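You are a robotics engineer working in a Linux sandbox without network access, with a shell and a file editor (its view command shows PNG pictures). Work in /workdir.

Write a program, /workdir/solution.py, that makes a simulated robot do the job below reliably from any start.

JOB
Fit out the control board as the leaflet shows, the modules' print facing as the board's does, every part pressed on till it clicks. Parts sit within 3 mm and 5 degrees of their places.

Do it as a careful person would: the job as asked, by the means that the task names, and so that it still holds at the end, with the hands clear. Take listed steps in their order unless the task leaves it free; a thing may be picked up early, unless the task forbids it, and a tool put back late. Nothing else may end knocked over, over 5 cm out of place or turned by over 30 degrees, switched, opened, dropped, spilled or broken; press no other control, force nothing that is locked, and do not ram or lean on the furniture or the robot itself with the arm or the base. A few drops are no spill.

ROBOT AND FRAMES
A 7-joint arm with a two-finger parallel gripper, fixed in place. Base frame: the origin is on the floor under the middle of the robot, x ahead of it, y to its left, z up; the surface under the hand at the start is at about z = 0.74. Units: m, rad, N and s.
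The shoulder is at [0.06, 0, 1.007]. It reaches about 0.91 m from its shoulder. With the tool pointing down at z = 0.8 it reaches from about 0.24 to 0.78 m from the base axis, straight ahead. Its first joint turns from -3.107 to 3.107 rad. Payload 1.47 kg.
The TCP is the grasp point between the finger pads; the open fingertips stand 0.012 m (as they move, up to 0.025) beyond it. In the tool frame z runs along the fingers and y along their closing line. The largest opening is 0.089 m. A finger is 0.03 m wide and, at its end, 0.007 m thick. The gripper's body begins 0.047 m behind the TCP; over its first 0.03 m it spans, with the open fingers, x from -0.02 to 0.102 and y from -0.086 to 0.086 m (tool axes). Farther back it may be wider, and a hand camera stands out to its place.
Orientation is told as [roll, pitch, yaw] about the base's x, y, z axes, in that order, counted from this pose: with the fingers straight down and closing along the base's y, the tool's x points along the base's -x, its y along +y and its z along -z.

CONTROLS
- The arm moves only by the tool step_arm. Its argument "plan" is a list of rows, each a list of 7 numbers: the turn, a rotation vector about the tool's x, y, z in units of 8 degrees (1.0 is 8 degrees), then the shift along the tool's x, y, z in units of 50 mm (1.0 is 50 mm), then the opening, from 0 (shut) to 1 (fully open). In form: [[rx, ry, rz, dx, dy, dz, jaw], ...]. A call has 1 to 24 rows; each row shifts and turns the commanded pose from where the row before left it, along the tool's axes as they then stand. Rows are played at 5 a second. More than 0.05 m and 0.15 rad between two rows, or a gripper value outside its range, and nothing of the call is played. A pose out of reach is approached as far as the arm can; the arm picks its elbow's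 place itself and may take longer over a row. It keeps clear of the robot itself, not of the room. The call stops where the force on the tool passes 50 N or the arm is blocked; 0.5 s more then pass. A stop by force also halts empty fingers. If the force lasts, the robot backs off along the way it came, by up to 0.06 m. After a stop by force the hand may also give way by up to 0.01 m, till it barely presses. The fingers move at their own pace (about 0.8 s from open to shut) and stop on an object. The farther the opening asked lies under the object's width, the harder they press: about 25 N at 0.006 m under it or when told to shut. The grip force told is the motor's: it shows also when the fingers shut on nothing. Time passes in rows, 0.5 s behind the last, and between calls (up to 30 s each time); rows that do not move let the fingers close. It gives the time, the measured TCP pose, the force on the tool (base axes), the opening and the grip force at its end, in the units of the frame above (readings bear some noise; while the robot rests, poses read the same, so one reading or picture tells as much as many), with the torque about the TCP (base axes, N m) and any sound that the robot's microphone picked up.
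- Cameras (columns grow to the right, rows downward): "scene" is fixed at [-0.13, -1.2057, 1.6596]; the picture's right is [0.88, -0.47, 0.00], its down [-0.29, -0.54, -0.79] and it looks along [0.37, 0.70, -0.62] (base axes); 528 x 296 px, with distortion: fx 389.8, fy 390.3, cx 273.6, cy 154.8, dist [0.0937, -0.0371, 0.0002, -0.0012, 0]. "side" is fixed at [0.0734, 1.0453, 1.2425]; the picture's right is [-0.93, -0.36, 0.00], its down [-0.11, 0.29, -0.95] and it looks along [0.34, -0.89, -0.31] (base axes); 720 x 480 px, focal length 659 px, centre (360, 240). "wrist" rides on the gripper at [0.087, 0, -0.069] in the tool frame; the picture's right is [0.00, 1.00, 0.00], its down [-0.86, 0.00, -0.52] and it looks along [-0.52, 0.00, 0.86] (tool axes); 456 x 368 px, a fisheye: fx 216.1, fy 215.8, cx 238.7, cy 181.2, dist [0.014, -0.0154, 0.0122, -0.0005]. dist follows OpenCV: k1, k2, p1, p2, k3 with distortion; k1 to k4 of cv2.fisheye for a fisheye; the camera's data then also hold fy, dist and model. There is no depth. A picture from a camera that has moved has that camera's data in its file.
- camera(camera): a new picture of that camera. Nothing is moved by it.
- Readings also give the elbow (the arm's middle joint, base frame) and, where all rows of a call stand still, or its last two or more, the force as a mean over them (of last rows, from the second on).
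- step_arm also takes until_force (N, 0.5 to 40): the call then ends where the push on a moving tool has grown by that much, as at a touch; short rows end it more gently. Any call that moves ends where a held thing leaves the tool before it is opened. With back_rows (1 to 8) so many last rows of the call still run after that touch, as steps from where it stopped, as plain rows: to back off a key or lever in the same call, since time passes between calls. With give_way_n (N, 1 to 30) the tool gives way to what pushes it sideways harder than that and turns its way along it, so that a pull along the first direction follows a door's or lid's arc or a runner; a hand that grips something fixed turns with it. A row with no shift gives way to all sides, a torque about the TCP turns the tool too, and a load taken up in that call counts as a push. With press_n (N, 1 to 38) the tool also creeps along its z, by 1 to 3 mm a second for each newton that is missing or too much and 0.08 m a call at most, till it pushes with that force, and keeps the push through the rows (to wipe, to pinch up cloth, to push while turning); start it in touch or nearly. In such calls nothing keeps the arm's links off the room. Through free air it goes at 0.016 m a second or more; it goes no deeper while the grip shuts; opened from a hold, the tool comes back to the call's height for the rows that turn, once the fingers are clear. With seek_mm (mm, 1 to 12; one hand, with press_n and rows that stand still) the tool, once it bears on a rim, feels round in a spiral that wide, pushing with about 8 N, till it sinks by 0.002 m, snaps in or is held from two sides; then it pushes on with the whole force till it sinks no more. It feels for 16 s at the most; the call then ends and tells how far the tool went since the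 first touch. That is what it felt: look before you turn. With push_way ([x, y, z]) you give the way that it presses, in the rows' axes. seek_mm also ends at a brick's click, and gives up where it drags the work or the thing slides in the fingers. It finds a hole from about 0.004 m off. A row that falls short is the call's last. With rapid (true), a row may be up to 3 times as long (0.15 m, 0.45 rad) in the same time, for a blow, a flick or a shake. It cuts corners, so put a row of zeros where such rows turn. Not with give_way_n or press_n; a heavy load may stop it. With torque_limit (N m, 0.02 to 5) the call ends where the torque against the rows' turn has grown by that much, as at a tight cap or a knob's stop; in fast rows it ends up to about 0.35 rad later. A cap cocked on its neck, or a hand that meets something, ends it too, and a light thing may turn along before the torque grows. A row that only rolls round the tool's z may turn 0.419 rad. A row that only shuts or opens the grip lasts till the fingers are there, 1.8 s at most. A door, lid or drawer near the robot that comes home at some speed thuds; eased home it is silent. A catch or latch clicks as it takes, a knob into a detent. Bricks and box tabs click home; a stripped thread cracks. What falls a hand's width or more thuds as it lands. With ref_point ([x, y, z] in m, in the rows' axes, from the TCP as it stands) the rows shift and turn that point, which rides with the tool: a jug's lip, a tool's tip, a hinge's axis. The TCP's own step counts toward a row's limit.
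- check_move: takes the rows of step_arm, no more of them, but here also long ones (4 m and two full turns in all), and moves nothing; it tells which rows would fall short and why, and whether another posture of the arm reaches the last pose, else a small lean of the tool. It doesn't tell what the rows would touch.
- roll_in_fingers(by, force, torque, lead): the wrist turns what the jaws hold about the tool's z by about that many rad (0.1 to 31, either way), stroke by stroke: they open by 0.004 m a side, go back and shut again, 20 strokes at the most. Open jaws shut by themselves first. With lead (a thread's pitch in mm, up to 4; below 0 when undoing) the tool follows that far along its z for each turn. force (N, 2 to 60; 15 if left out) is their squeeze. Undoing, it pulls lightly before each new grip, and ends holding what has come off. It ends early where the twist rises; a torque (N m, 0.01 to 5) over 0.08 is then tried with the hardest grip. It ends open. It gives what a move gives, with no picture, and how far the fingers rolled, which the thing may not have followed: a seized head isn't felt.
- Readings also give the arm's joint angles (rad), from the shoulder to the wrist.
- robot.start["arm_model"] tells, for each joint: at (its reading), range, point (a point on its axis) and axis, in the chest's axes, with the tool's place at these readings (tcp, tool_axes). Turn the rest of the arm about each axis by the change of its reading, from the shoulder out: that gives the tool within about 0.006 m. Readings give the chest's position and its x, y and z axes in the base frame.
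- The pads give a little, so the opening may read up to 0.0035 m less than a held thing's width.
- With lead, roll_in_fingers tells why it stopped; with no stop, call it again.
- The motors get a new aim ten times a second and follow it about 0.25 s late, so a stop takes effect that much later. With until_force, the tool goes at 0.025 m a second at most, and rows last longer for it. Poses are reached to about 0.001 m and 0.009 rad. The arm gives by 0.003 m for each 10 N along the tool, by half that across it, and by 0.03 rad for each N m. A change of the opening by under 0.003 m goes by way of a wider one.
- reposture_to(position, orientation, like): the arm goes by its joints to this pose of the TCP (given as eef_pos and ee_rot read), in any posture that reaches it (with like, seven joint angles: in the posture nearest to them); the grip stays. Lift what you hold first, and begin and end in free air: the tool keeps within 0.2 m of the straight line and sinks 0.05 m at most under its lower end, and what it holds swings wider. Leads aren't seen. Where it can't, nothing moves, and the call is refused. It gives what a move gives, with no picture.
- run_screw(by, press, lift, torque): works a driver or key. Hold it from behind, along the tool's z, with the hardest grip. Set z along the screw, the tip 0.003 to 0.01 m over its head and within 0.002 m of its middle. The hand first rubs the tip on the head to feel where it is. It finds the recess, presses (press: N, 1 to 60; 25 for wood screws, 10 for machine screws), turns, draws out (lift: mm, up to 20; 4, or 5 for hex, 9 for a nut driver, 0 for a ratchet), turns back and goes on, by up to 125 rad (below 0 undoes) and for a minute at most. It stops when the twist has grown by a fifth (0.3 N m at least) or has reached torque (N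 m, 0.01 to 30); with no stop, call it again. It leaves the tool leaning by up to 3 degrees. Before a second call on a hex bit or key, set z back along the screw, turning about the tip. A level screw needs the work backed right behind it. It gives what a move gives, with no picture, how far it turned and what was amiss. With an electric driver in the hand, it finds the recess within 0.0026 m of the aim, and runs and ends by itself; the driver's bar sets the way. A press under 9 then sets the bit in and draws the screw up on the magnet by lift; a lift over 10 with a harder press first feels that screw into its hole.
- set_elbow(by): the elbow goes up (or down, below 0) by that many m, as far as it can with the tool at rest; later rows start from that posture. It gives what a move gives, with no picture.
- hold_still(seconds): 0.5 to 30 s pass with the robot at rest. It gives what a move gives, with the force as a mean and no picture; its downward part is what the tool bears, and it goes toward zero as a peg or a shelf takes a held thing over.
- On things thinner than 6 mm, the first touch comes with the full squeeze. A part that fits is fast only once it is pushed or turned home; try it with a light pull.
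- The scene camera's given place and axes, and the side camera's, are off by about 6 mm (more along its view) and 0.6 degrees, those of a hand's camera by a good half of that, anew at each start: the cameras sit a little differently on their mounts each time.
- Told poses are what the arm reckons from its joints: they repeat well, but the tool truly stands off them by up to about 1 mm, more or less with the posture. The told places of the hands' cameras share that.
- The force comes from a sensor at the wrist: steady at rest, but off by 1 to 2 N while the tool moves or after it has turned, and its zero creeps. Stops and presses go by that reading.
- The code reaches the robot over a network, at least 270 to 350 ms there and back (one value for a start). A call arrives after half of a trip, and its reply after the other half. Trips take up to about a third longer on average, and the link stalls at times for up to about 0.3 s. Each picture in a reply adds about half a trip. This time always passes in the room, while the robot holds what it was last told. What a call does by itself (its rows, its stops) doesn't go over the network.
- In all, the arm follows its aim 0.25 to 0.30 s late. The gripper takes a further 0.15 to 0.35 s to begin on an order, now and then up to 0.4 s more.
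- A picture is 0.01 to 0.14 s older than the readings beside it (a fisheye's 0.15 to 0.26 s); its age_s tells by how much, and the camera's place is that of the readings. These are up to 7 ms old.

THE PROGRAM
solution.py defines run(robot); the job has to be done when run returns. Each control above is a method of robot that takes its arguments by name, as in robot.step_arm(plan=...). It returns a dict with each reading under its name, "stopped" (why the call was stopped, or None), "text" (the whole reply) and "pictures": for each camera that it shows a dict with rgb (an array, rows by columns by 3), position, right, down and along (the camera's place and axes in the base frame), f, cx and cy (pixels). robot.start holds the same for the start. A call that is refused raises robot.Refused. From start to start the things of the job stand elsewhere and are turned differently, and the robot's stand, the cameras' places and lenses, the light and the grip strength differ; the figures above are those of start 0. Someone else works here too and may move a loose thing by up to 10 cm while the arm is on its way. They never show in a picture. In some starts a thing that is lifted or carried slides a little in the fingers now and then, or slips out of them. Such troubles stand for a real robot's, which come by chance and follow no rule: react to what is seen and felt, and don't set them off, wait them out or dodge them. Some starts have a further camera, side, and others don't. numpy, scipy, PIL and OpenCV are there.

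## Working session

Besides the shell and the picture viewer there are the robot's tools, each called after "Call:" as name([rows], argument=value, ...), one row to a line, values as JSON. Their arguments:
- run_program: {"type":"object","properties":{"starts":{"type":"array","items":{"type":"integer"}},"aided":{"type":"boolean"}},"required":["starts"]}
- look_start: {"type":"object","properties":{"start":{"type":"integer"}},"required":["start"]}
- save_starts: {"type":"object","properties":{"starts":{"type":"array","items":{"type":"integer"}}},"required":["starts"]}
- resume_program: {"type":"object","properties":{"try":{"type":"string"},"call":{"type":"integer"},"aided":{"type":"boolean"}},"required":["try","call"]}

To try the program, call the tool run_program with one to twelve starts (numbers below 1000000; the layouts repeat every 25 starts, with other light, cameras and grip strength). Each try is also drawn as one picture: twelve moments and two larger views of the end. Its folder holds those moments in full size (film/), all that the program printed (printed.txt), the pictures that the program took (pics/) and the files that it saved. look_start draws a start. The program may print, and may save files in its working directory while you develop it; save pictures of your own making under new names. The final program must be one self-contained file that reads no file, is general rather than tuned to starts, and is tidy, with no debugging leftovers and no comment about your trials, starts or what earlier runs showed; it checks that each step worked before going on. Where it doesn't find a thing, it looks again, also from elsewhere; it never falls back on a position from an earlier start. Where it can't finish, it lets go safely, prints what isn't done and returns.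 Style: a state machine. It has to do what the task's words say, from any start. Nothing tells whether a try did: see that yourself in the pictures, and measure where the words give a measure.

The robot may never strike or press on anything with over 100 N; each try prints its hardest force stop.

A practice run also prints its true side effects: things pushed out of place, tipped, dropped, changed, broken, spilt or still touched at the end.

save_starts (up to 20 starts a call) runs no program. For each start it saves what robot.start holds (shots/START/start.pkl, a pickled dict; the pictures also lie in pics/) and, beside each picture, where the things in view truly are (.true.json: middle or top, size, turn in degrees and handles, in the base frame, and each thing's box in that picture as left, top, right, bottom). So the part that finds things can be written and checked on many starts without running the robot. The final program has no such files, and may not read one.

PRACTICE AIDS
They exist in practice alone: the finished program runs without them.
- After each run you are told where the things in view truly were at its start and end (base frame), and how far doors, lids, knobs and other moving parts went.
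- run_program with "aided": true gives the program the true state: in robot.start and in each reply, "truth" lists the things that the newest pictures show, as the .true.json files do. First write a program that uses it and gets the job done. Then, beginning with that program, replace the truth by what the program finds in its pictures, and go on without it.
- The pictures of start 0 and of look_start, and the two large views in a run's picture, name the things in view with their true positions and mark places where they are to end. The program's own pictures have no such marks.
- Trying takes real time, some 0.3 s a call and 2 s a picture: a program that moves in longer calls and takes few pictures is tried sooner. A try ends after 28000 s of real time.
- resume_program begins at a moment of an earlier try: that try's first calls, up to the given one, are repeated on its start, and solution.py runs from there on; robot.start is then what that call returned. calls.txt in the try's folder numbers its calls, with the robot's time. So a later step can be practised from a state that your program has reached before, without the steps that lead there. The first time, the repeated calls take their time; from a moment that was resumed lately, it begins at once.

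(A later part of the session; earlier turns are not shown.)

```bash
cd /workdir; cat src/g_room.py src/h_arm.py
```

```text
# --------------------------------------------------------------------------- the room and planning in it

Move = namedtuple("Move", "item tool hover width opening target")
BENCH = Boxes([pose([0.5, 0.0, BENCH_Z - 0.1])], [[1.5, 1.5, 0.1]])
ARM_FOOT = Boxes([pose([SHOULDER[0], 0.0, 0.83])], [[0.07, 0.07, 0.1]])
CRUISE_Z = BENCH_Z + 0.115
LEANS = np.arange(-30, 61, 7.5) * DEG
LET_GO = 0.008
SAFE_INSET = 0.19


def lifted(tool, load, way=EZ, height=CRUISE_Z):
    """The tool pose moved along a way until all of its load is above a height."""
    return shifted(tool, way * max(0.035, height - load.at(tool).lowest()) / way[2])


def within_reach(tool, farthest=1.0):
    """The tool pose moved toward or away from the shoulder as little as the arm needs, or None."""
    out = (tool[:3, 3] - SHOULDER) * (1, 1, 0)
    first = min(0.0, farthest - np.linalg.norm(out))
    tools = (shifted(tool, unit(out) * (first + k * 0.015)) for k in sorted(range(-25, 15), key=abs))
    return next(filter(reachable, tools), None)


def tumbles(frame):
    """How many quarter turns a part is from standing upright."""
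    return round(math.acos(np.clip(frame[2, 2], -1, 1)) / (math.pi / 2))


def grip_width(shape, axis):
    return 2 * float(shape.half @ axis)


def grasps(shape, frame, axis, up, leans):
    """Tool poses that grip a part across one of its axes, each with a merit in mm for how well the pads bear."""
    u, v = (e for e in np.eye(3) if e @ axis == 0)
    half, centre = shape.body.half, apply(frame, np.where(axis, shape.middle, shape.body.middle))
    face = np.array([s * u + t * v for s in spread(half @ u, MM) for t in spread(half @ v, MM)]) @ frame[:3, :3].T
    tip = fingertip(grip_width(shape, axis))
    for across, lean in itertools.product((frame[:3, :3] @ axis, -frame[:3, :3] @ axis), leans):
        axes = np.array([cross(up, across), across, -up]).T @ rot(EY * lean)
        if not reachable(pose(centre - 0.03 * axes[:, 2], axes)):
            continue
        x, _, z = (face @ axes).T
        deepest = min(z.max() - 0.002, z.min() + 0.036)
        for aside, depth in itertools.product(np.arange(-7, 8) * 0.003, np.arange(deepest, z.min() + 0.004, -0.0015)):
            bears = (np.abs(x - aside) < 0.014) & (z < depth)
            if bears.sum() > 40:
                lever = np.linalg.norm(face[bears, :2].mean(0))
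                merit = 1.5 * bears.sum() ** 0.42 - (0.4 * lever + 0.15 * abs(aside)) / MM - 3 * abs(lean)
                yield merit, pose(centre + axes @ [aside, 0, depth - tip], axes)


class Room:
    """Where everything stands, and the ways of the hand between these things."""

    def __init__(self):
        self.board = self.strip = self.leaflet = None
        self.loose = {}
        self.mounted = []
        self.failed_picks = np.zeros((0, 4, 4))
        self.floor = self.rim = self.bare = None

    def map_bench(self, floor, rim):
        self.floor, self.rim = floor, rim
        spots = floor[::5, ::5][~np.isnan(floor[::5, ::5, 0])]
        self.bare = spots[self.inset(spots) > 0.07]

    def inset(self, points):
        """How far points are from the bench's edge."""
        return KDTree(self.rim[:, :2]).query(points[..., :2])[0]

    def seat(self, item):
        host = self.board if item.host is None else self.seat(ITEMS[item.host])
        return host @ pose(np.multiply(item.place, MM))

    def parts(self, *without):
        """Boxes round all parts whose place is known, but some."""
        frames = {**self.loose, **{item: self.seat(item) for item in self.mounted}}
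        return sum((item.shape.boxes.at(frame) for item, frame in frames.items() if item not in without), Boxes())

    def things(self, *without):
        """Boxes round all known things but some parts."""
        sets = (BOARD.boxes, self.board), (STRIP.boxes, self.strip), (LEAFLET_STAND, self.leaflet)
        return sum((boxes.at(frame) for boxes, frame in sets if frame is not None), ARM_FOOT) + self.parts(*without)

    def route(self, joints, goal, load):
        """Joint angles to swing through so that arm and load get to a tool pose clear of everything, or None."""
        things = self.things() + BENCH

        def clear(a, b):
            path = np.linspace(a, b, 3 + int(np.abs((b - a) * (1, 1, 1, 1, 0.5, 0.5, 0.25)).max() / 0.04))
            gaps = [(load.at(forward(q)[0]) + forearm(q)).gap(things, 0.02) for q in path]
            return min(gaps) > min(gaps[0], max(gaps[-1], 0.01)) - 0.004

        def inward(tool, share, height):
            middle = SHOULDER + 0.4 * EX if self.board is None else self.board[:3, 3]
            return within_reach(lifted(shifted(tool, share * (middle - tool[:3, 3]) * (1, 1, 0)), load, EZ, height))

        ways = [[goal]]
        for share, rise in ((0.0, 0.03), (0.35, 0.03), (0.7, 0.06), (0.3, 0.2), (1.0, 0.2)):
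            first, last = (inward(tool, share, CRUISE_Z + rise) for tool in (forward(joints)[0], goal))
            ways += [[tool for tool in way if tool is not None] + [goal] for way in ([first], [last], [first, last])]
        for way in ways:
            stops = [joints] + [posture(tool) for tool in way]
            if all(q is not None for q in stops) and all(map(clear, stops, stops[1:])):
                return stops[1:]
        return None

    def way_in(self, move, load):
        """Tool poses that lift a gripped part; near the bench's edge it is kept low and taken inward first."""
        things, start = self.things(), move.tool[:3, 3]
        climb = 0.008 * unit((move.hover - move.tool)[:3, 3])
        inward = azimuth(start - self.rim[np.linalg.norm(self.rim - start, axis=1).argmin()])

        def toward(bearing):
            tools, step = [shifted(move.tool, k * climb) for k in (1, 2)], 0.01 * heading(bearing)
            while tools[-1][2, 3] < move.hover[2, 3] - 0.001:
                ahead = shifted(tools[-1], step)
                top = lifted(ahead, load, climb)
                free = (self.inset(tools[-1][:3, 3]) < min(SAFE_INSET, self.inset(ahead[:3, 3])) and reachable(ahead, top)
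                        and np.ptp([posture(tool) for tool in (move.tool, ahead, top)], axis=0).max() < 0.9
                        and load.at(shifted(ahead, -2 * climb), between(ahead, top, 0.4), top).gap(things, 0.01) > 0.006)
                tools.append(ahead if free else shifted(tools[-1], climb))
            return tools

        def risk(tools):
            places = np.array(tools)[:, :3, 3]
            return (places[:, 2] - start[2]) @ np.exp(-self.inset(places) / 0.06)

        return min((toward(inward + turn * DEG) for turn in (0, 25, -25, 50, -50)), key=risk)

    def lookout(self, eye, turn=0.0):
        """A free tool pose that brings the hand's camera near a place, turned from facing outward, or None."""
        things = self.things() + BENCH
        out = azimuth(eye - SHOULDER)
        axes = tool_axes(out + turn, 20 * DEG)
        for retreat in np.arange(0, 0.2, 0.015):
            tool = within_reach(pose(eye - axes @ CAMERA_MOUNT[:3, 3] + retreat * (EZ - heading(out)), axes))
            if tool is not None and (hand(FULL_OPENING).at(tool) + forearm(posture(tool))).gap(things) > 0.03:
                return tool
        return None

    def lookouts_at(self, spot, skew):
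        """Three free tool poses whose cameras face a spot from different sides."""
        return [self.lookout(spot + 0.22 * EZ - 0.07 * heading(azimuth(spot - SHOULDER) + 1.3 * turn), turn)
                for turn in skew + np.array([-85, 0, 85]) * DEG]

    def end_on(self, item, opening, joints):
        """A free tool pose near some joint angles that shows the lip at one end of a module, and which end."""
        frame, things, others = self.loose[item], self.things() + BENCH, self.things(item).grown(0.002)
        options = []
        for side, skew, distance in itertools.product((1, -1), (0, 20, -20), (0.16, 0.19, 0.23)):
            lip = apply(frame, lip_points(side)[:, 6])
            eye = lip[7] + distance * unit(heading(azimuth(side * frame[:3, 1]) + skew * DEG) + EZ)
            if others.hide(lip, eye).any():
                continue
            for turn, lean in itertools.product(range(-150, 151, 30), (-20, 0, 25, 45)):
                axes = tool_axes(azimuth(eye - SHOULDER) + turn * DEG, lean * DEG)
                tool = pose(eye - axes @ CAMERA_MOUNT[:3, 3], axes)
                if unit(lip[7] - eye) @ axes @ CAMERA_MOUNT[:3, 2] > 0.75 and reachable(tool):
                    options.append((np.abs(posture(tool) - joints).max() + 15 * distance + abs(skew) / 60, tool, side))
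        for _, tool, side in sorted(options, key=lambda option: option[0]):
            lip, eye = apply(frame, lip_points(side)[:, 6]), apply(tool, CAMERA_MOUNT[:3, 3])
            if ((hand(opening).at(tool) + forearm(posture(tool))).gap(things) > 0.025
                    and not fingers(opening).grown(0.002).at(tool).hide(lip, eye).any()
                    and apply(inv(tool @ CAMERA_MOUNT), lip[7])[1] < 0.45 * np.linalg.norm(lip[7] - eye)):
                return tool, side
        return None, 0

    def seat_gap(self, item, held, width):
        """Clearance of the hand when it lets go of a part in its seat; below zero where it cannot get there."""
        tool = self.seat(item) @ inv(held)
        if not reachable(tool, lifted(tool, item.shape.boxes.at(held))):
            return -1.0
        return (hand(width + LET_GO) + fingers(width)).at(tool).gap(self.things(item), 0.004)

    def best_pick(self, item, frame, options, onward, without=(), least=-math.inf):
        """The best of some (merit, tool pose, width) options that the hand has room for, or None.

        `onward` gives a bonus of at most 8 for going on with a grip, or None where that cannot be done."""
        others = self.things(item, *without).near(frame[:3, 3], 0.45)
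        around = others + item.shape.boxes.at(frame)
        best, most = None, -math.inf
        options = [(merit - 10 * np.sum(np.abs((self.failed_picks - tool) * (1, 1, 1, 10)).max((1, 2)) < 0.2), tool, width)
                   for merit, tool, width in options]
        for merit, tool, width in sorted(options, key=lambda option: -option[0]):
            if merit + 18 <= most or merit < least:
                break
            shut = hand(width).at(tool)
            if shut.lowest() < BENCH_Z + 0.0025 or shut.gap(others, 0.002) < 0.001:
                continue
            openings = [min(width + 2 * play, FULL_OPENING) for play in (0.008, 0.005, 0.003)]
            gap, opening = max((hand(opening).at(tool).gap(around, 0.005), opening) for opening in openings)
            merit += 2 * gap / MM
            bonus = onward(inv(tool) @ frame, width) if gap > 0.001 and merit + 8 > most else None
            if bonus is None or merit + bonus <= most or not reachable(tool) or forearm(posture(tool)).gap(others) < 0:
                continue
            for way in (unit(EZ - tool[:3, 1] * tool[2, 1]), unit(EZ - tool[:3, 1] * tool[2, 1] - tool[:3, 2])):
                hover = lifted(tool, hand(width) + item.shape.boxes.at(inv(tool) @ frame), way)
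                path = [between(tool, hover, share) for share in (0.05, 0.12, 0.25, 0.45, 0.7, 1)]
                if (reachable(hover) and np.abs(posture(hover) - posture(tool)).max() < 0.9
                        and hand(opening).at(*path).gap(around, 0.002) > 0.0008):
                    best, most = Move(item, tool, hover, width, opening, None), merit + bonus
                    break
        return best

    def plan_mount(self, item, without=()):
        """A grip straight from above the part with which it can be pressed into its seat."""
        frame, width = self.loose[item], grip_width(item.shape, EY)

        def onward(held, _):
            gap = self.seat_gap(item, held, width)
            return 2 * gap / MM if gap > 0.001 else None

        if frame[2, 2] < 0.7:
            return None
        options = [(merit, tool, width) for merit, tool in grasps(item.shape, frame, EY, frame[:3, 2], [0.0])]
        return self.best_pick(item, frame, options, onward, without, least=7)

    @staticmethod
    def rest_for(shape, held, width):
        """The most upright way to set a held part down, as its direction that then points up, or None."""
        corners = apply(inv(held), hand(width).corners())
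        return next((up for up in FACES if held[2, :3] @ up < -0.38
                     and (corners @ up).min() > (shape.corners @ up).min() + 0.0025), None)

    def plan_regrip(self, item, frame, without=()):
        """Any grip with which the part can be set down elsewhere, as upright as can be."""
        shape, options = item.shape, []
        for axis, handicap in ((EY, 0), (EX, 1), (EZ, 15)):
            across, width = frame[:3, :3] @ axis, grip_width(shape, axis)
            if abs(across[2]) < 0.72:
                for merit, tool in grasps(shape, frame, axis, unit(EZ - across * across[2]), LEANS):
                    held = inv(tool) @ frame
                    up = self.rest_for(shape, held, width)
                    if up is not None:
                        strain = max(0.0, held[0, :3] @ up - 0.87, -0.51 - held[0, :3] @ up)
                        options.append((merit - handicap + 22 * up[2] - 100 * strain, tool, width))
        return self.best_pick(item, frame, options, lambda held, width: 8, without)

    def free_place(self, item, held, width):
        """A pose on the bench where a held part can be set down and gripped well again, or None."""
        up, things = self.rest_for(item.shape, held, width), self.things(item)
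        if up is None:
            up = min(FACES, key=lambda face: held[2, :3] @ face)
        space = things.distances(self.bare + 0.01 * EZ).min(1)
        stretch = np.abs(np.linalg.norm((self.bare - SHOULDER)[:, :2], axis=1) - 0.47)
        cost = (np.linalg.norm(self.bare - self.board[:3, 3], axis=1) + 6 * np.maximum(stretch - 0.08, 0)
                - 5 * np.minimum(self.inset(self.bare), SAFE_INSET) - 12 * np.minimum(space, max(item.shape.half) + 0.055))
        load = hand(width + 2 * LET_GO) + item.shape.boxes.at(held)
        aims = 0
        for spot, turn in itertools.product(self.bare[np.argsort(cost)[:150]], (0, 40, -40, 80, -80, 115, -115)):
            facing = azimuth((item.shape.resting(up, spot) @ inv(held))[:3, 0])
            frame = item.shape.resting(up, spot, azimuth(spot - SHOULDER) + turn * DEG - facing)
            tool = frame @ inv(held)
            hover = lifted(tool, load)
            if (load.at(tool, hover).gap(things) > 0.012 and reachable(tool, hover) and abs(posture(tool)[5]) > 0.25
                    and np.abs(posture(hover) - posture(tool)).max() < 0.7):
                aims += 1
                onward = None if up[2] > 0 or aims > 8 else self.plan_regrip(item, frame)
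                if onward is None or self.rest_for(item.shape, inv(onward.tool) @ frame, onward.width)[2] > up[2]:
                    return frame
        return None

    def plan(self, item):
        """The next pick toward mounting an item: of the item itself, or of a neighbour that is in the way."""
        def pick(*without):
            return self.plan_mount(item, without) or self.plan_regrip(item, self.loose[item], without)

        move = self.plan_mount(item)
        if move is not None:
            return move._replace(target=self.seat(item))
        move = pick()
        distances = {other: np.linalg.norm(frame[:3, 3] - self.loose[item][:3, 3]) for other, frame in self.loose.items()}
        neighbours = [other for other in sorted(distances, key=distances.get) if other != item][:3]
        if move is None:
            for other in sorted(neighbours, key=lambda other: pick(other) is None):
                move = move or self.plan_regrip(other, self.loose[other])
        return move


# --------------------------------------------------------------------------- the robot

ROW_TURN = 8 * DEG
ROW_SHIFT = 0.05
MOST_ROWS = 24
GIVE = np.array([0.15, 0.15, 0.3]) * MM


class Arm:
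    """The robot's controls in terms of poses, with its latest readings."""

    def __init__(self, robot):
        self.robot = robot
        self.correction = np.eye(4)
        self.clicked = False
        self.note(robot.start)
        self.opening = self.width

    def note(self, reply):
        self.tool = pose(reply["eef_pos"], Rotation.from_euler("xyz", reply["ee_rot"]).as_matrix() @ TOOL_DOWN)
        self.joints = np.array(reply["joint angles"])
        self.force = np.array(reply["force"])
        self.width = reply["width"]
        self.clicked |= any(sound in str(reply.get("heard")) for sound in ("snap", "click"))
        return reply["stopped"] is None

    def look(self):
        view = View(self.robot.camera(camera="wrist")["pictures"]["wrist"], self.width, self.correction)
        self.tool = view.tool
        return view

    def play(self, steps, **options):
        """Play some relative poses as rows; tells whether all of them ran."""
        jaw = min(1.0, self.opening / FULL_OPENING)
        rows = [np.r_[rotvec(step) / ROW_TURN, step[:3, 3] / ROW_SHIFT, jaw].tolist() for step in steps]
        return all(self.note(self.robot.step_arm(plan=rows[k:k + MOST_ROWS], **options))
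                   for k in range(0, len(rows), MOST_ROWS))

    def through(self, tools, **options):
        return self.play([inv(a) @ b for a, b in zip([self.tool, *tools], tools)], **options)

    def line(self, goal, stride=0.02, **options):
        distance, angle = apart(self.tool, goal)
        shares = np.linspace(0, 1, 2 + int(max(distance / stride, angle / 0.06)))[1:]
        return self.through([between(self.tool, goal, share) for share in shares], **options)

    def feel(self, goal, stride=0.02, force=6.0):
        """Go straight toward a pose until something is touched; tells whether the way was free."""
        return self.line(goal, stride, until_force=force)

    def swing(self, joints, halvings=4):
        """Go by the joints; a long way, or one that the arm refuses, is taken in halves."""
        tool, change = forward(joints)[0], np.abs(joints - self.joints)
        turn = Rotation.from_matrix(tool[:3, :3] @ TOOL_DOWN).as_euler("xyz")
        if change[0] < 1.2 and change.max() < 2.5:
            with contextlib.suppress(self.robot.Refused):
                return self.note(self.robot.reposture_to(position=tool[:3, 3].tolist(), orientation=turn.tolist(),
                                                         like=joints.tolist()))
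        return halvings > 0 and all(self.swing(q, halvings - 1) for q in ((self.joints + joints) / 2, joints))

    def grip(self, opening):
        self.opening = opening
        self.play([np.eye(4)])

    def press(self, force, way, seconds=1.2, **options):
        self.play([np.eye(4)] * round(5 * seconds), press_n=force, push_way=(way @ self.tool[:3, :3]).tolist(), **options)

    def relax(self, idle_force):
        """Take back the load that the arm's give has stored."""
        load = (self.force - idle_force) @ self.tool[:3, :3]
        if np.linalg.norm(load) > 2.5:
            self.play([pose(load * GIVE)])
```

```bash
cd /workdir; cat src/i_job.py
```

```text
# --------------------------------------------------------------------------- the job

State = Enum("State", "FIND_BOARD SURVEY CHOOSE SEARCH READ_KEY APPROACH GRASP LIFT CARRY SET_DOWN ALIGN PRESS "
                      "RETRY RELEASE INSPECT FINISH DONE")
BOARD_EYES = ((-0.07, 0.0, 80), (0.0, -0.02, 0), (0.07, 0.0, -80))
BENCH_EYES = ((0.18, -0.14, -85), (0.42, -0.14, -70), (0.48, -0.05, 0), (0.25, -0.08, 0), (0.4, 0.17, 0), (0.1, 0.16, 0),
              (-0.2, 0.16, 0), (-0.45, 0.17, 0), (-0.27, -0.06, 0), (-0.5, -0.05, 0), (-0.44, -0.14, 70), (-0.18, -0.14, 85))
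LIFT_FORCE, PRESS_FORCE, FIRM_FORCE = 10, 16, 23
MOST_PICKS, MOST_SEARCHES, MOST_FITTINGS, MOST_DETOURS = 16, 10, 4, 8


class Job:
    """The state machine: each state is a method that does one step, checks it and gives the next state."""

    def __init__(self, robot):
        self.robot, self.arm, self.room = robot, Arm(robot), Room()
        self.palette = None
        self.first_views = []
        self.first_parts = None
        self.hints = {}
        self.keys_read = set()
        self.tries, self.searches = Counter(), Counter()
        self.given_up = {}
        self.move = self.held = self.target = self.idle_force = None
        self.fittings = 0
        self.sure = False

    def run(self):
        state = State.FIND_BOARD
        while state is not State.DONE:
            state = getattr(self, state.name.lower())()

    # ----- helpers

    def again(self, what, most):
        """Count a try at something; tells whether it is still allowed."""
        self.tries[what] += 1
        return self.tries[what] <= most

    def finder(self, views, *without):
        return Finder(views, self.palette, self.room.things(*without))

    def load(self):
        """Boxes round the hand and what it holds."""
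        boxes = hand(round(self.arm.width, 3))
        return boxes if self.held is None else boxes + self.move.item.shape.boxes.at(self.held)

    def holding(self):
        return abs(self.arm.width - self.move.width + 0.001) < 0.0035

    def travel(self, goal):
        stops = None if goal is None else self.room.route(self.arm.joints, goal, self.load())
        return stops is not None and all(map(self.arm.swing, stops))

    def rise(self):
        self.arm.line(lifted(self.arm.tool, self.load()))

    def let_go(self, play):
        self.held = None
        self.arm.grip(min(self.move.width + play, FULL_OPENING))
        self.rise()

    def look_from(self, tools):
        return [self.arm.look() for tool in tools if self.travel(tool)]

    def look_over(self, eyes, height, aside=np.zeros(3)):
        return self.look_from(self.room.lookout(apply(self.room.board, [x, y, height]) + aside, turn * DEG)
                              for x, y, turn in eyes)

    def revisit(self, first_views):
        """Views from the same places as some of the first ones, with what has changed since marked."""
        views = []
        for earlier in first_views if self.first_parts else ():
            for view in self.look_from([earlier.tool]):
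                view.compare(earlier, (self.first_parts + self.room.parts()).grown(0.002))
                views.append(view)
        return views

    def board_guesses(self):
        """Rough poses of the board: from the fixed cameras, then from the hand held high."""
        fixed = [sight_board(View(picture)) for name, picture in self.robot.start["pictures"].items() if name != "wrist"]
        yield from (board for match, board in sorted(fixed, key=lambda guess: -guess[0]) if match > 0.5)
        for bearing in np.array([0, 40, 80, -40, -80]) * DEG:
            for view in self.look_from([self.room.lookout(SHOULDER + 0.45 * heading(bearing) + 0.2 * EZ)]):
                match, board = sight_board(view)
                if match > 0.42:
                    yield board

    def missing(self):
        """The parts whose place is not known, the largest first."""
        known = [*self.room.loose, *self.room.mounted, *self.given_up]
        return sorted((item for item in KIT if item not in known), key=lambda item: -np.prod(item.shape.half))

    def lose(self, item, near):
        """Forget where a part is and note where to look for it."""
        self.room.loose.pop(item, None)
        self.keys_read.discard(item)
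        self.hints[item] = near

    def take_stock(self, views):
        """Forget the loose parts that some views show not to be in their places any more."""
        for item, frame in list(self.room.loose.items()):
            middle = apply(frame, item.shape.middle)
            finder = self.finder([view for view in views if np.linalg.norm(view.eye - middle) < 0.36], item).about(middle)
            if len(finder.views) > 1 and finder.confirm(item.shape, frame, LIKELY) is None:
                self.lose(item, middle)

    def confirm(self, item, view):
        """A loose part's pose in one close view, or None; a search that finds it there again outweighs the view."""
        frame = self.room.loose[item]
        seen = self.finder([view.in_shade()], item).confirm(item.shape, frame)
        return frame if seen is None and not self.again((item, *frame[:2, 3].round(2)), 1) else seen

    def follow_part(self):
        """Look at the part to be picked and aim at where it shows; tells whether it is still there."""
        move = self.move
        frame = self.room.loose[move.item]
        seen = self.confirm(move.item, self.arm.look())
        if seen is None:
            return False
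        self.room.loose[move.item] = seen
        self.move = move._replace(tool=seen @ inv(frame) @ move.tool)
        return True

    def follow_hold(self):
        """Look at the held part and note where it is in the hand; gives the view, or None if the part is gone."""
        view = self.arm.look()
        if not self.holding():
            return None
        screens = fingers(self.move.width + 0.002).at(view.tool) + self.room.things().near(view.tool[:3, 3], 0.12).grown(MM)
        finder = Finder([view.in_shade(with_fingers=True)], self.palette, screens)
        self.held = inv(view.tool) @ finder.in_hand(self.move.item.shape, view.tool @ self.held, view.tool).frame
        return view

    def follow_seat(self, view):
        """Aim at the seat as a view from above it shows it, which takes out the arm's own small errors."""
        room, item = self.room, self.move.item
        screens = sum((other.shape.boxes.at(room.seat(other)) for other in room.mounted),
                      item.shape.boxes.at(view.tool @ self.held)).grown(MM)
        board = fit(BOARD, room.board, [view], freedom((1, 1, 0), (0, 0, 0.1)), screens)[0]
        self.target = board @ inv(room.board) @ room.seat(item)

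    def aim(self, above=0.0):
        """The tool pose that puts the held part some way over its target."""
        return shifted(self.target @ inv(self.held), above * EZ)

    def height(self):
        """How far the held part is over its target."""
        return (self.arm.tool @ self.held)[2, 3] - self.target[2, 3]

    def missed(self):
        """Open the hand and draw it back from a pick that did not work; the part has to be looked for."""
        move, room = self.move, self.room
        self.held = None
        self.arm.grip(move.opening)
        self.arm.line(lifted(self.arm.tool, self.load(), (move.hover - move.tool)[:3, 3]))
        room.failed_picks = np.r_[room.failed_picks, [move.tool]]
        self.lose(move.item, move.tool[:3, 3])
        return State.CHOOSE

    def dropped(self):
        """The part has left the fingers; unless it fell home with a click, it has to be looked for."""
        if self.arm.clicked and self.move.target is not None:
            return State.RELEASE
        self.lose(self.move.item, (self.arm.tool @ self.held)[:3, 3])
        self.let_go(LET_GO)
        return State.CHOOSE

    def elsewhere(self):
        """Give up the held part's target for a free place on the bench."""
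        room = self.room
        if self.target is not None:
            room.bare = room.bare[np.linalg.norm((room.bare - self.target[:3, 3])[:, :2], axis=1) > 0.06]
        self.move = self.move._replace(target=None)
        return State.CARRY if self.again((self.move.item, "detour"), MOST_DETOURS) else State.FINISH

    # ----- states

    def find_board(self):
        """Find the board, and from close views of it the hand camera's seat, the light and the leaflet."""
        room = self.room
        for guess in self.board_guesses():
            room.board = guess
            views = self.look_over(BOARD_EYES, 0.24)
            match, board = max(map(sight_board, views), key=lambda sighting: sighting[0], default=(0, None))
            if match < 0.3 or len(views) < 2:
                continue
            board = fit(BOARD, board, views, freedom((20, 20, 0), (0, 0, 5)), radii=(8, 6, 4, 3))[0]
            room.board, found, self.arm.correction = calibrate(board, views)
            if found > 0.4:
                self.palette, self.first_views = read_palette(views, room.board), views
                room.leaflet = self.finder(views).leaflet(room.board).frame
                return State.SURVEY
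        room.board = None
        self.given_up = dict.fromkeys(KIT, "the board was not found")
        return State.FINISH

    def survey(self):
        """Look over the whole bench, in turn from new places and from the first ones, and find the missing parts."""
        room, count = self.room, self.tries["survey"]
        self.tries["survey"] += 1
        views = self.revisit(self.first_views) if count % 2 else []
        if not views:
            aside = 0.04 * heading(1.2 * count) * (count > 0)
            views = self.look_over(BOARD_EYES, 0.27, aside) if count else self.first_views
            views = views + self.look_over(BENCH_EYES, 0.3, aside)
        if room.floor is None:
            room.board, _, self.arm.correction = calibrate(room.board, views)
            self.palette, self.first_views = read_palette(views, room.board), views
            room.map_bench(*self.finder(views).bench())
        room.strip = None
        strip = self.finder(views).strip(room.floor)
        room.strip = strip.frame if strip.score > LIKELY else None
        self.take_stock(views)
        for spots in (2, 5):
            for item in self.missing():
                finder = self.finder(views)
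                best = best_of(sighting for up in FACES[:3 if item.host else 1]
                               for sighting in finder.on_bench(item.shape, up, room.floor, spots))
                if best.score > SURE:
                    room.loose[item] = best.frame
        for item in self.missing():
            best = self.finder(views).anywhere(item.shape, room.floor)
            if best.score > 0:
                self.hints[item] = apply(best.frame, item.shape.middle)
        return State.CHOOSE

    def choose(self):
        """Account for all parts, then plan a pick for the next one in the leaflet's order."""
        if self.missing():
            return State.SEARCH
        self.searches.clear()
        self.first_parts = self.first_parts or self.room.parts()
        item = next((item for item in KIT if item not in self.room.mounted and item not in self.given_up), None)
        if item is None:
            return State.INSPECT
        if item.host and ITEMS[item.host] not in self.room.mounted:
            self.given_up[item] = f"the {item.host} is not on the board"
        elif not self.again((item, "pick"), MOST_PICKS):
            self.given_up[item] = "it could not be gripped and pressed home"
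        else:
            self.move = self.room.plan(item)
            if self.move is not None:
                unread = self.move.target is not None and item in KEYED_ONLY and item not in self.keys_read
                return State.READ_KEY if unread else State.APPROACH
            self.lose(item, self.room.loose[item][:3, 3])
        return State.CHOOSE

    def search(self):
        """Look from three sides at where a missing part should be; with no such place, look everywhere."""
        item = self.missing()[0]
        self.searches[item] += 1
        if self.searches[item] > MOST_SEARCHES:
            self.given_up[item] = "it was not found"
            return State.CHOOSE
        if item not in self.hints:
            return State.SURVEY
        spot = np.r_[self.hints.pop(item)[:2], BENCH_Z]
        views = self.look_from(self.room.lookouts_at(spot, 0.4 * math.sin(2 * (self.searches[item] - 1))))
        views += self.revisit(best_views(self.first_views, spot, count=5))
        self.take_stock(views)
        for other in self.missing():
            best = self.finder(views).around(other.shape, self.room.floor, spot)
            if best.score > LIKELY:
                middle = apply(best.frame, other.shape.middle)
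                if best.score > SURE or np.linalg.norm((middle - spot)[:2]) < 0.05:
                    self.room.loose[other] = best.frame
                else:
                    self.hints[other] = middle
        return State.CHOOSE

    def read_key(self):
        """Look at one end of a module without print for the notch that tells which way round it goes."""
        room, item = self.room, self.move.item
        tool, side = room.end_on(item, round(self.arm.width, 3), posture(self.move.hover))
        self.keys_read.add(item)
        for view in self.look_from([tool]):
            frame = self.confirm(item, view)
            if frame is None:
                self.lose(item, room.loose[item][:3, 3])
            elif notched(view, item.shape, frame, side) != (side > 0):
                room.loose[item] = room.loose[item] @ HALF_TURN
        return State.CHOOSE

    def approach(self):
        """Bring the open fingers round the part, looking at it on the way."""
        arm, move = self.arm, self.move
        top = apply(self.room.loose[move.item], move.item.shape.corners)[:, 2].max()
        near = lifted(move.tool, fingers(move.width), (move.hover - move.tool)[:3, 3], top + 0.012)
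        arm.opening = move.opening
        arrived = (self.travel(move.hover) and self.follow_part() and arm.feel(near)
                   and self.follow_part() and arm.feel(self.move.tool, 0.004))
        return State.GRASP if arrived else self.missed()

    def grasp(self):
        """Shut the fingers and check their opening; a part that is not held as planned is only moved aside."""
        arm, move = self.arm, self.move
        frame = self.room.loose.pop(move.item)
        arm.grip(0.0)
        if not 0.55 * move.width < arm.width < move.opening - 0.003:
            return self.missed()
        self.held, self.target, self.fittings, arm.clicked = inv(move.tool) @ frame, move.target, 0, False
        self.sure = self.holding() and frame[2, 2] > 0.99
        if not self.holding():
            self.move = move._replace(width=round(arm.width + 0.001, 3), target=None)
        return State.LIFT

    def lift(self):
        """Lift the part gently; one that catches on something is drawn straight up and only moved aside."""
        arm = self.arm
        if not arm.through(self.room.way_in(self.move, self.load()), until_force=LIFT_FORCE) and self.holding():
            self.move, self.sure = self.move._replace(target=None), False
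            if not arm.feel(lifted(arm.tool, self.load()), force=FIRM_FORCE) and self.holding():
                return self.missed()
        return State.CARRY

    def carry(self):
        """Take the part to over its seat, or over a free place if it has to be gripped anew."""
        move = self.move
        self.target = self.room.free_place(move.item, self.held, move.width) if move.target is None else move.target
        if self.holding() and self.target is not None and self.travel(lifted(self.aim(), self.load())):
            self.arm.clicked = False
            return State.SET_DOWN if move.target is None else State.ALIGN
        if not self.holding():
            return self.dropped()
        return self.elsewhere()

    def set_down(self):
        """Stand the part on the bench and let go of it."""
        arm, room = self.arm, self.room
        if self.follow_hold() is None:
            return self.dropped()
        if arm.feel(self.aim(0.008)):
            if self.follow_hold() is None:
                return self.dropped()
            arm.feel(self.aim(-0.008), 0.0012, 3.0)
        if not self.holding():
            return self.dropped()
        if self.height() > 0.009:
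            self.rise()
            return self.elsewhere()
        room.loose[self.move.item] = self.target
        self.let_go(2 * LET_GO)
        if not self.sure:
            self.lose(self.move.item, self.target[:3, 3])
        return State.CHOOSE

    def align(self):
        """Lower the part to just over its seat, measuring both on the way."""
        self.idle_force = self.arm.force
        for above in (0.02, 0.009):
            view = self.follow_hold()
            if view is None:
                return self.dropped()
            self.follow_seat(view)
            if self.room.seat_gap(self.move.item, self.held, self.move.width) < 0 or self.held[2, 2] > -0.96:
                self.fittings = MOST_FITTINGS
                return State.RETRY
            if not self.arm.feel(self.aim(above)) and self.height() > 0.014 and not self.arm.clicked:
                return State.RETRY
        return State.PRESS if self.holding() else self.dropped()

    def press(self):
        """Press the part home, harder by steps and only while it goes in, until it clicks."""
        arm = self.arm
        arm.press(PRESS_FORCE, -EZ, 2.4)
        if not arm.clicked and self.holding() and self.height() > 0.0035:
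            arm.relax(self.idle_force)
            arm.press(PRESS_FORCE, -EZ, seek_mm=3)
        if not arm.clicked and self.holding() and self.height() < 0.004 and apart(arm.tool, self.aim())[1] < 3 * DEG:
            arm.press(FIRM_FORCE, -EZ)
        return State.RELEASE if arm.clicked else State.RETRY

    def retry(self):
        """Lift a part that did not go in. Its key may be at the other end, so it is tried both ways round."""
        self.arm.relax(self.idle_force)
        if not self.holding():
            return self.dropped()
        self.rise()
        self.fittings += 1
        if self.fittings >= MOST_FITTINGS:
            self.move, self.sure = self.move._replace(target=None), False
        elif self.fittings == 2 or self.move.item in KEYED_ONLY:
            self.held = self.held @ HALF_TURN
        return State.CARRY

    def release(self):
        """Let go of the part that has clicked, and draw the hand away."""
        self.arm.relax(self.idle_force)
        self.let_go(LET_GO)
        self.room.mounted.append(self.move.item)
        return State.CHOOSE

    def inspect(self):
        """Look at the board from three sides; a part that is not in its seat is done again."""
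        room = self.room
        views, offsets = self.look_over(BOARD_EYES, 0.26), ball(0.009, 0.0015)
        for item in list(room.mounted):
            scores = self.finder(views, item).rate(item.shape, room.seat(item), offsets)
            if scores[np.linalg.norm(offsets, axis=1) < 0.0025].max() < max(FAINT, scores.max() - 0.08):
                room.mounted.remove(item)
                self.lose(item, room.seat(item)[:3, 3])
        return State.CHOOSE if self.missing() else State.FINISH

    def finish(self):
        """Leave the hand empty and clear, and tell what is not done."""
        if self.held is not None:
            self.arm.feel(shifted(self.arm.tool, (BENCH_Z - self.load().at(self.arm.tool).lowest()) * EZ), force=3.0)
            self.let_go(LET_GO)
        if self.room.board is not None:
            self.travel(self.room.lookout(apply(self.room.board, [0.0, -0.05, 0.42])))
        for item in KIT:
            if item not in self.room.mounted:
                print(f"Not done: the {item.name} is not mounted; {self.given_up.get(item, 'the arm had no free way')}.")
        return State.DONE


def run(robot):
    Job(robot).run()
```

```bash
cd /workdir; cat dev/ed.py; awk 'length>120{print FILENAME":"FNR": "length}' src/*.py; grep -n "tumbles\|wrap(" src/*.py dev/*.py | cut -c1-140; python -m pyflakes --version; python -m pycodestyle --version; head -5 src/a_geom.py; ls src dev
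```

```text
import glob
def sub(a,b,n=1):
    hits=[f for f in glob.glob('/workdir/src/*.py') if a in open(f).read()]
    assert len(hits)==1,(hits,a[:60]); s=open(hits[0]).read(); assert n==0 or s.count(a)==n,(s.count(a),a[:60]); open(hits[0],'w').write(s.replace(a,b))
def span(a,z,b):
    hits=[f for f in glob.glob('/workdir/src/*.py') if a in open(f).read()]
    assert len(hits)==1,(hits,a[:60]); s=open(hits[0]).read(); assert s.count(a)==1,a; i=s.index(a); j=s.index(z,i+1) if z else len(s); open(hits[0],'w').write(s[:i]+b+s[j:])
src/b_view.py:130: 121
src/e_fit.py:97: 124
src/f_find.py:12: 132
src/f_find.py:176: 150
src/f_find.py:192: 129
src/f_find.py:219: 123
src/g_room.py:123: 122
src/g_room.py:125: 121
src/g_room.py:187: 123
src/g_room.py:252: 123
src/g_room.py:277: 122
src/h_arm.py:68: 122
src/i_job.py:8: 121
src/i_job.py:9: 125
src/i_job.py:83: 121
src/i_job.py:106: 122
src/i_job.py:132: 124
src/i_job.py:416: 121
src/a_geom.py:67:def wrap(angle):
src/g_room.py:27:def tumbles(frame):
dev/debug.py:32:    return '' if np.linalg.norm(d)>.02 else 'TRUE d%s yaw%.0f tilt%s'%(d@frame[:3,:3]/MM,wrap(t['yaw']*DEG-azimuth(frame[:3,
dev/debug.py:96:                if state.name=='APPROACH': x='%s %s w%.0f o%.0f lean%.0f at %s'%(m.item.name,'MOUNT' if m.target is not None
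dev/ex_close.py:59:def wrap(angle):
dev/ex_survey.py:59:def wrap(angle):
dev/t_cs.py:10:    dy=wrap(c.truth['yaw']*DEG-azimuth(s.frame[:3,0]))/DEG if e<9 else 0
dev/t_find.py:20:            e=abs(wrap(azimuth(g.frame[:3,0])-th[j]['yaw']*DEG)/DEG)
dev/t_ik.py:22:                if posture(pose(c-A[:,2]*0.015+[0,0,0.005],A)) is not None: out.append((k,round(wrap(f-azimuth(c-SHOULDER))/D
dev/t_notch.py:13:        right=abs(wrap(t['yaw']*DEG-azimuth(F[:3,0])))<1
dev/t_plan.py:19:            out.append(f'{i}{"" if m.item==it else "<"+str(KIT.index(m.item))}:t{tumbles(fr)}>{tumbles(p)} {"xyz"[int(np.ar
import contextlib
import copy
import itertools
import math
from collections import Counter, namedtuple
dev:
D
L
Q
ba.py
ba17.pkl
ba2.py
bad1.pkl
bad2.pkl
build.sh
cal.pkl
cal17.pkl
cases
col.pkl
cs.py
debug.py
det
e.py
ed.py
ex_close.py
ex_survey.py
exarm.py
exbase.py
geo.py
hold1.pkl
hold2.pkl
lib.py
meas.py
mkcases.py
notch.pkl
replay.py
t.py
t2.py
t3.py
t4.py
t_board.py
t_box.py
t_cal.py
t_close.py
t_col.py
t_cov.py
t_cs.py
t_cv.py
t_cw.py
t_dbg.py
t_drop.py
t_find.py
t_hand.py
t_hold.py
t_hot.py
t_hv.py
t_ik.py
t_insp.py
t_leaf.py
t_ls.py
t_meas.py
t_meas2.py
t_notch.py
t_notch2.py
t_plan.py
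t_search.py
t_show.py
t_stand.py
t_sv.py
t_track.py

src:
a_geom.py
b_view.py
c_shape.py
d_parts.py
e_fit.py
f_find.py
g_room.py
h_arm.py
i_job.py
python3.13: No module named pyflakes
python3.13: No module named pycodestyle
```

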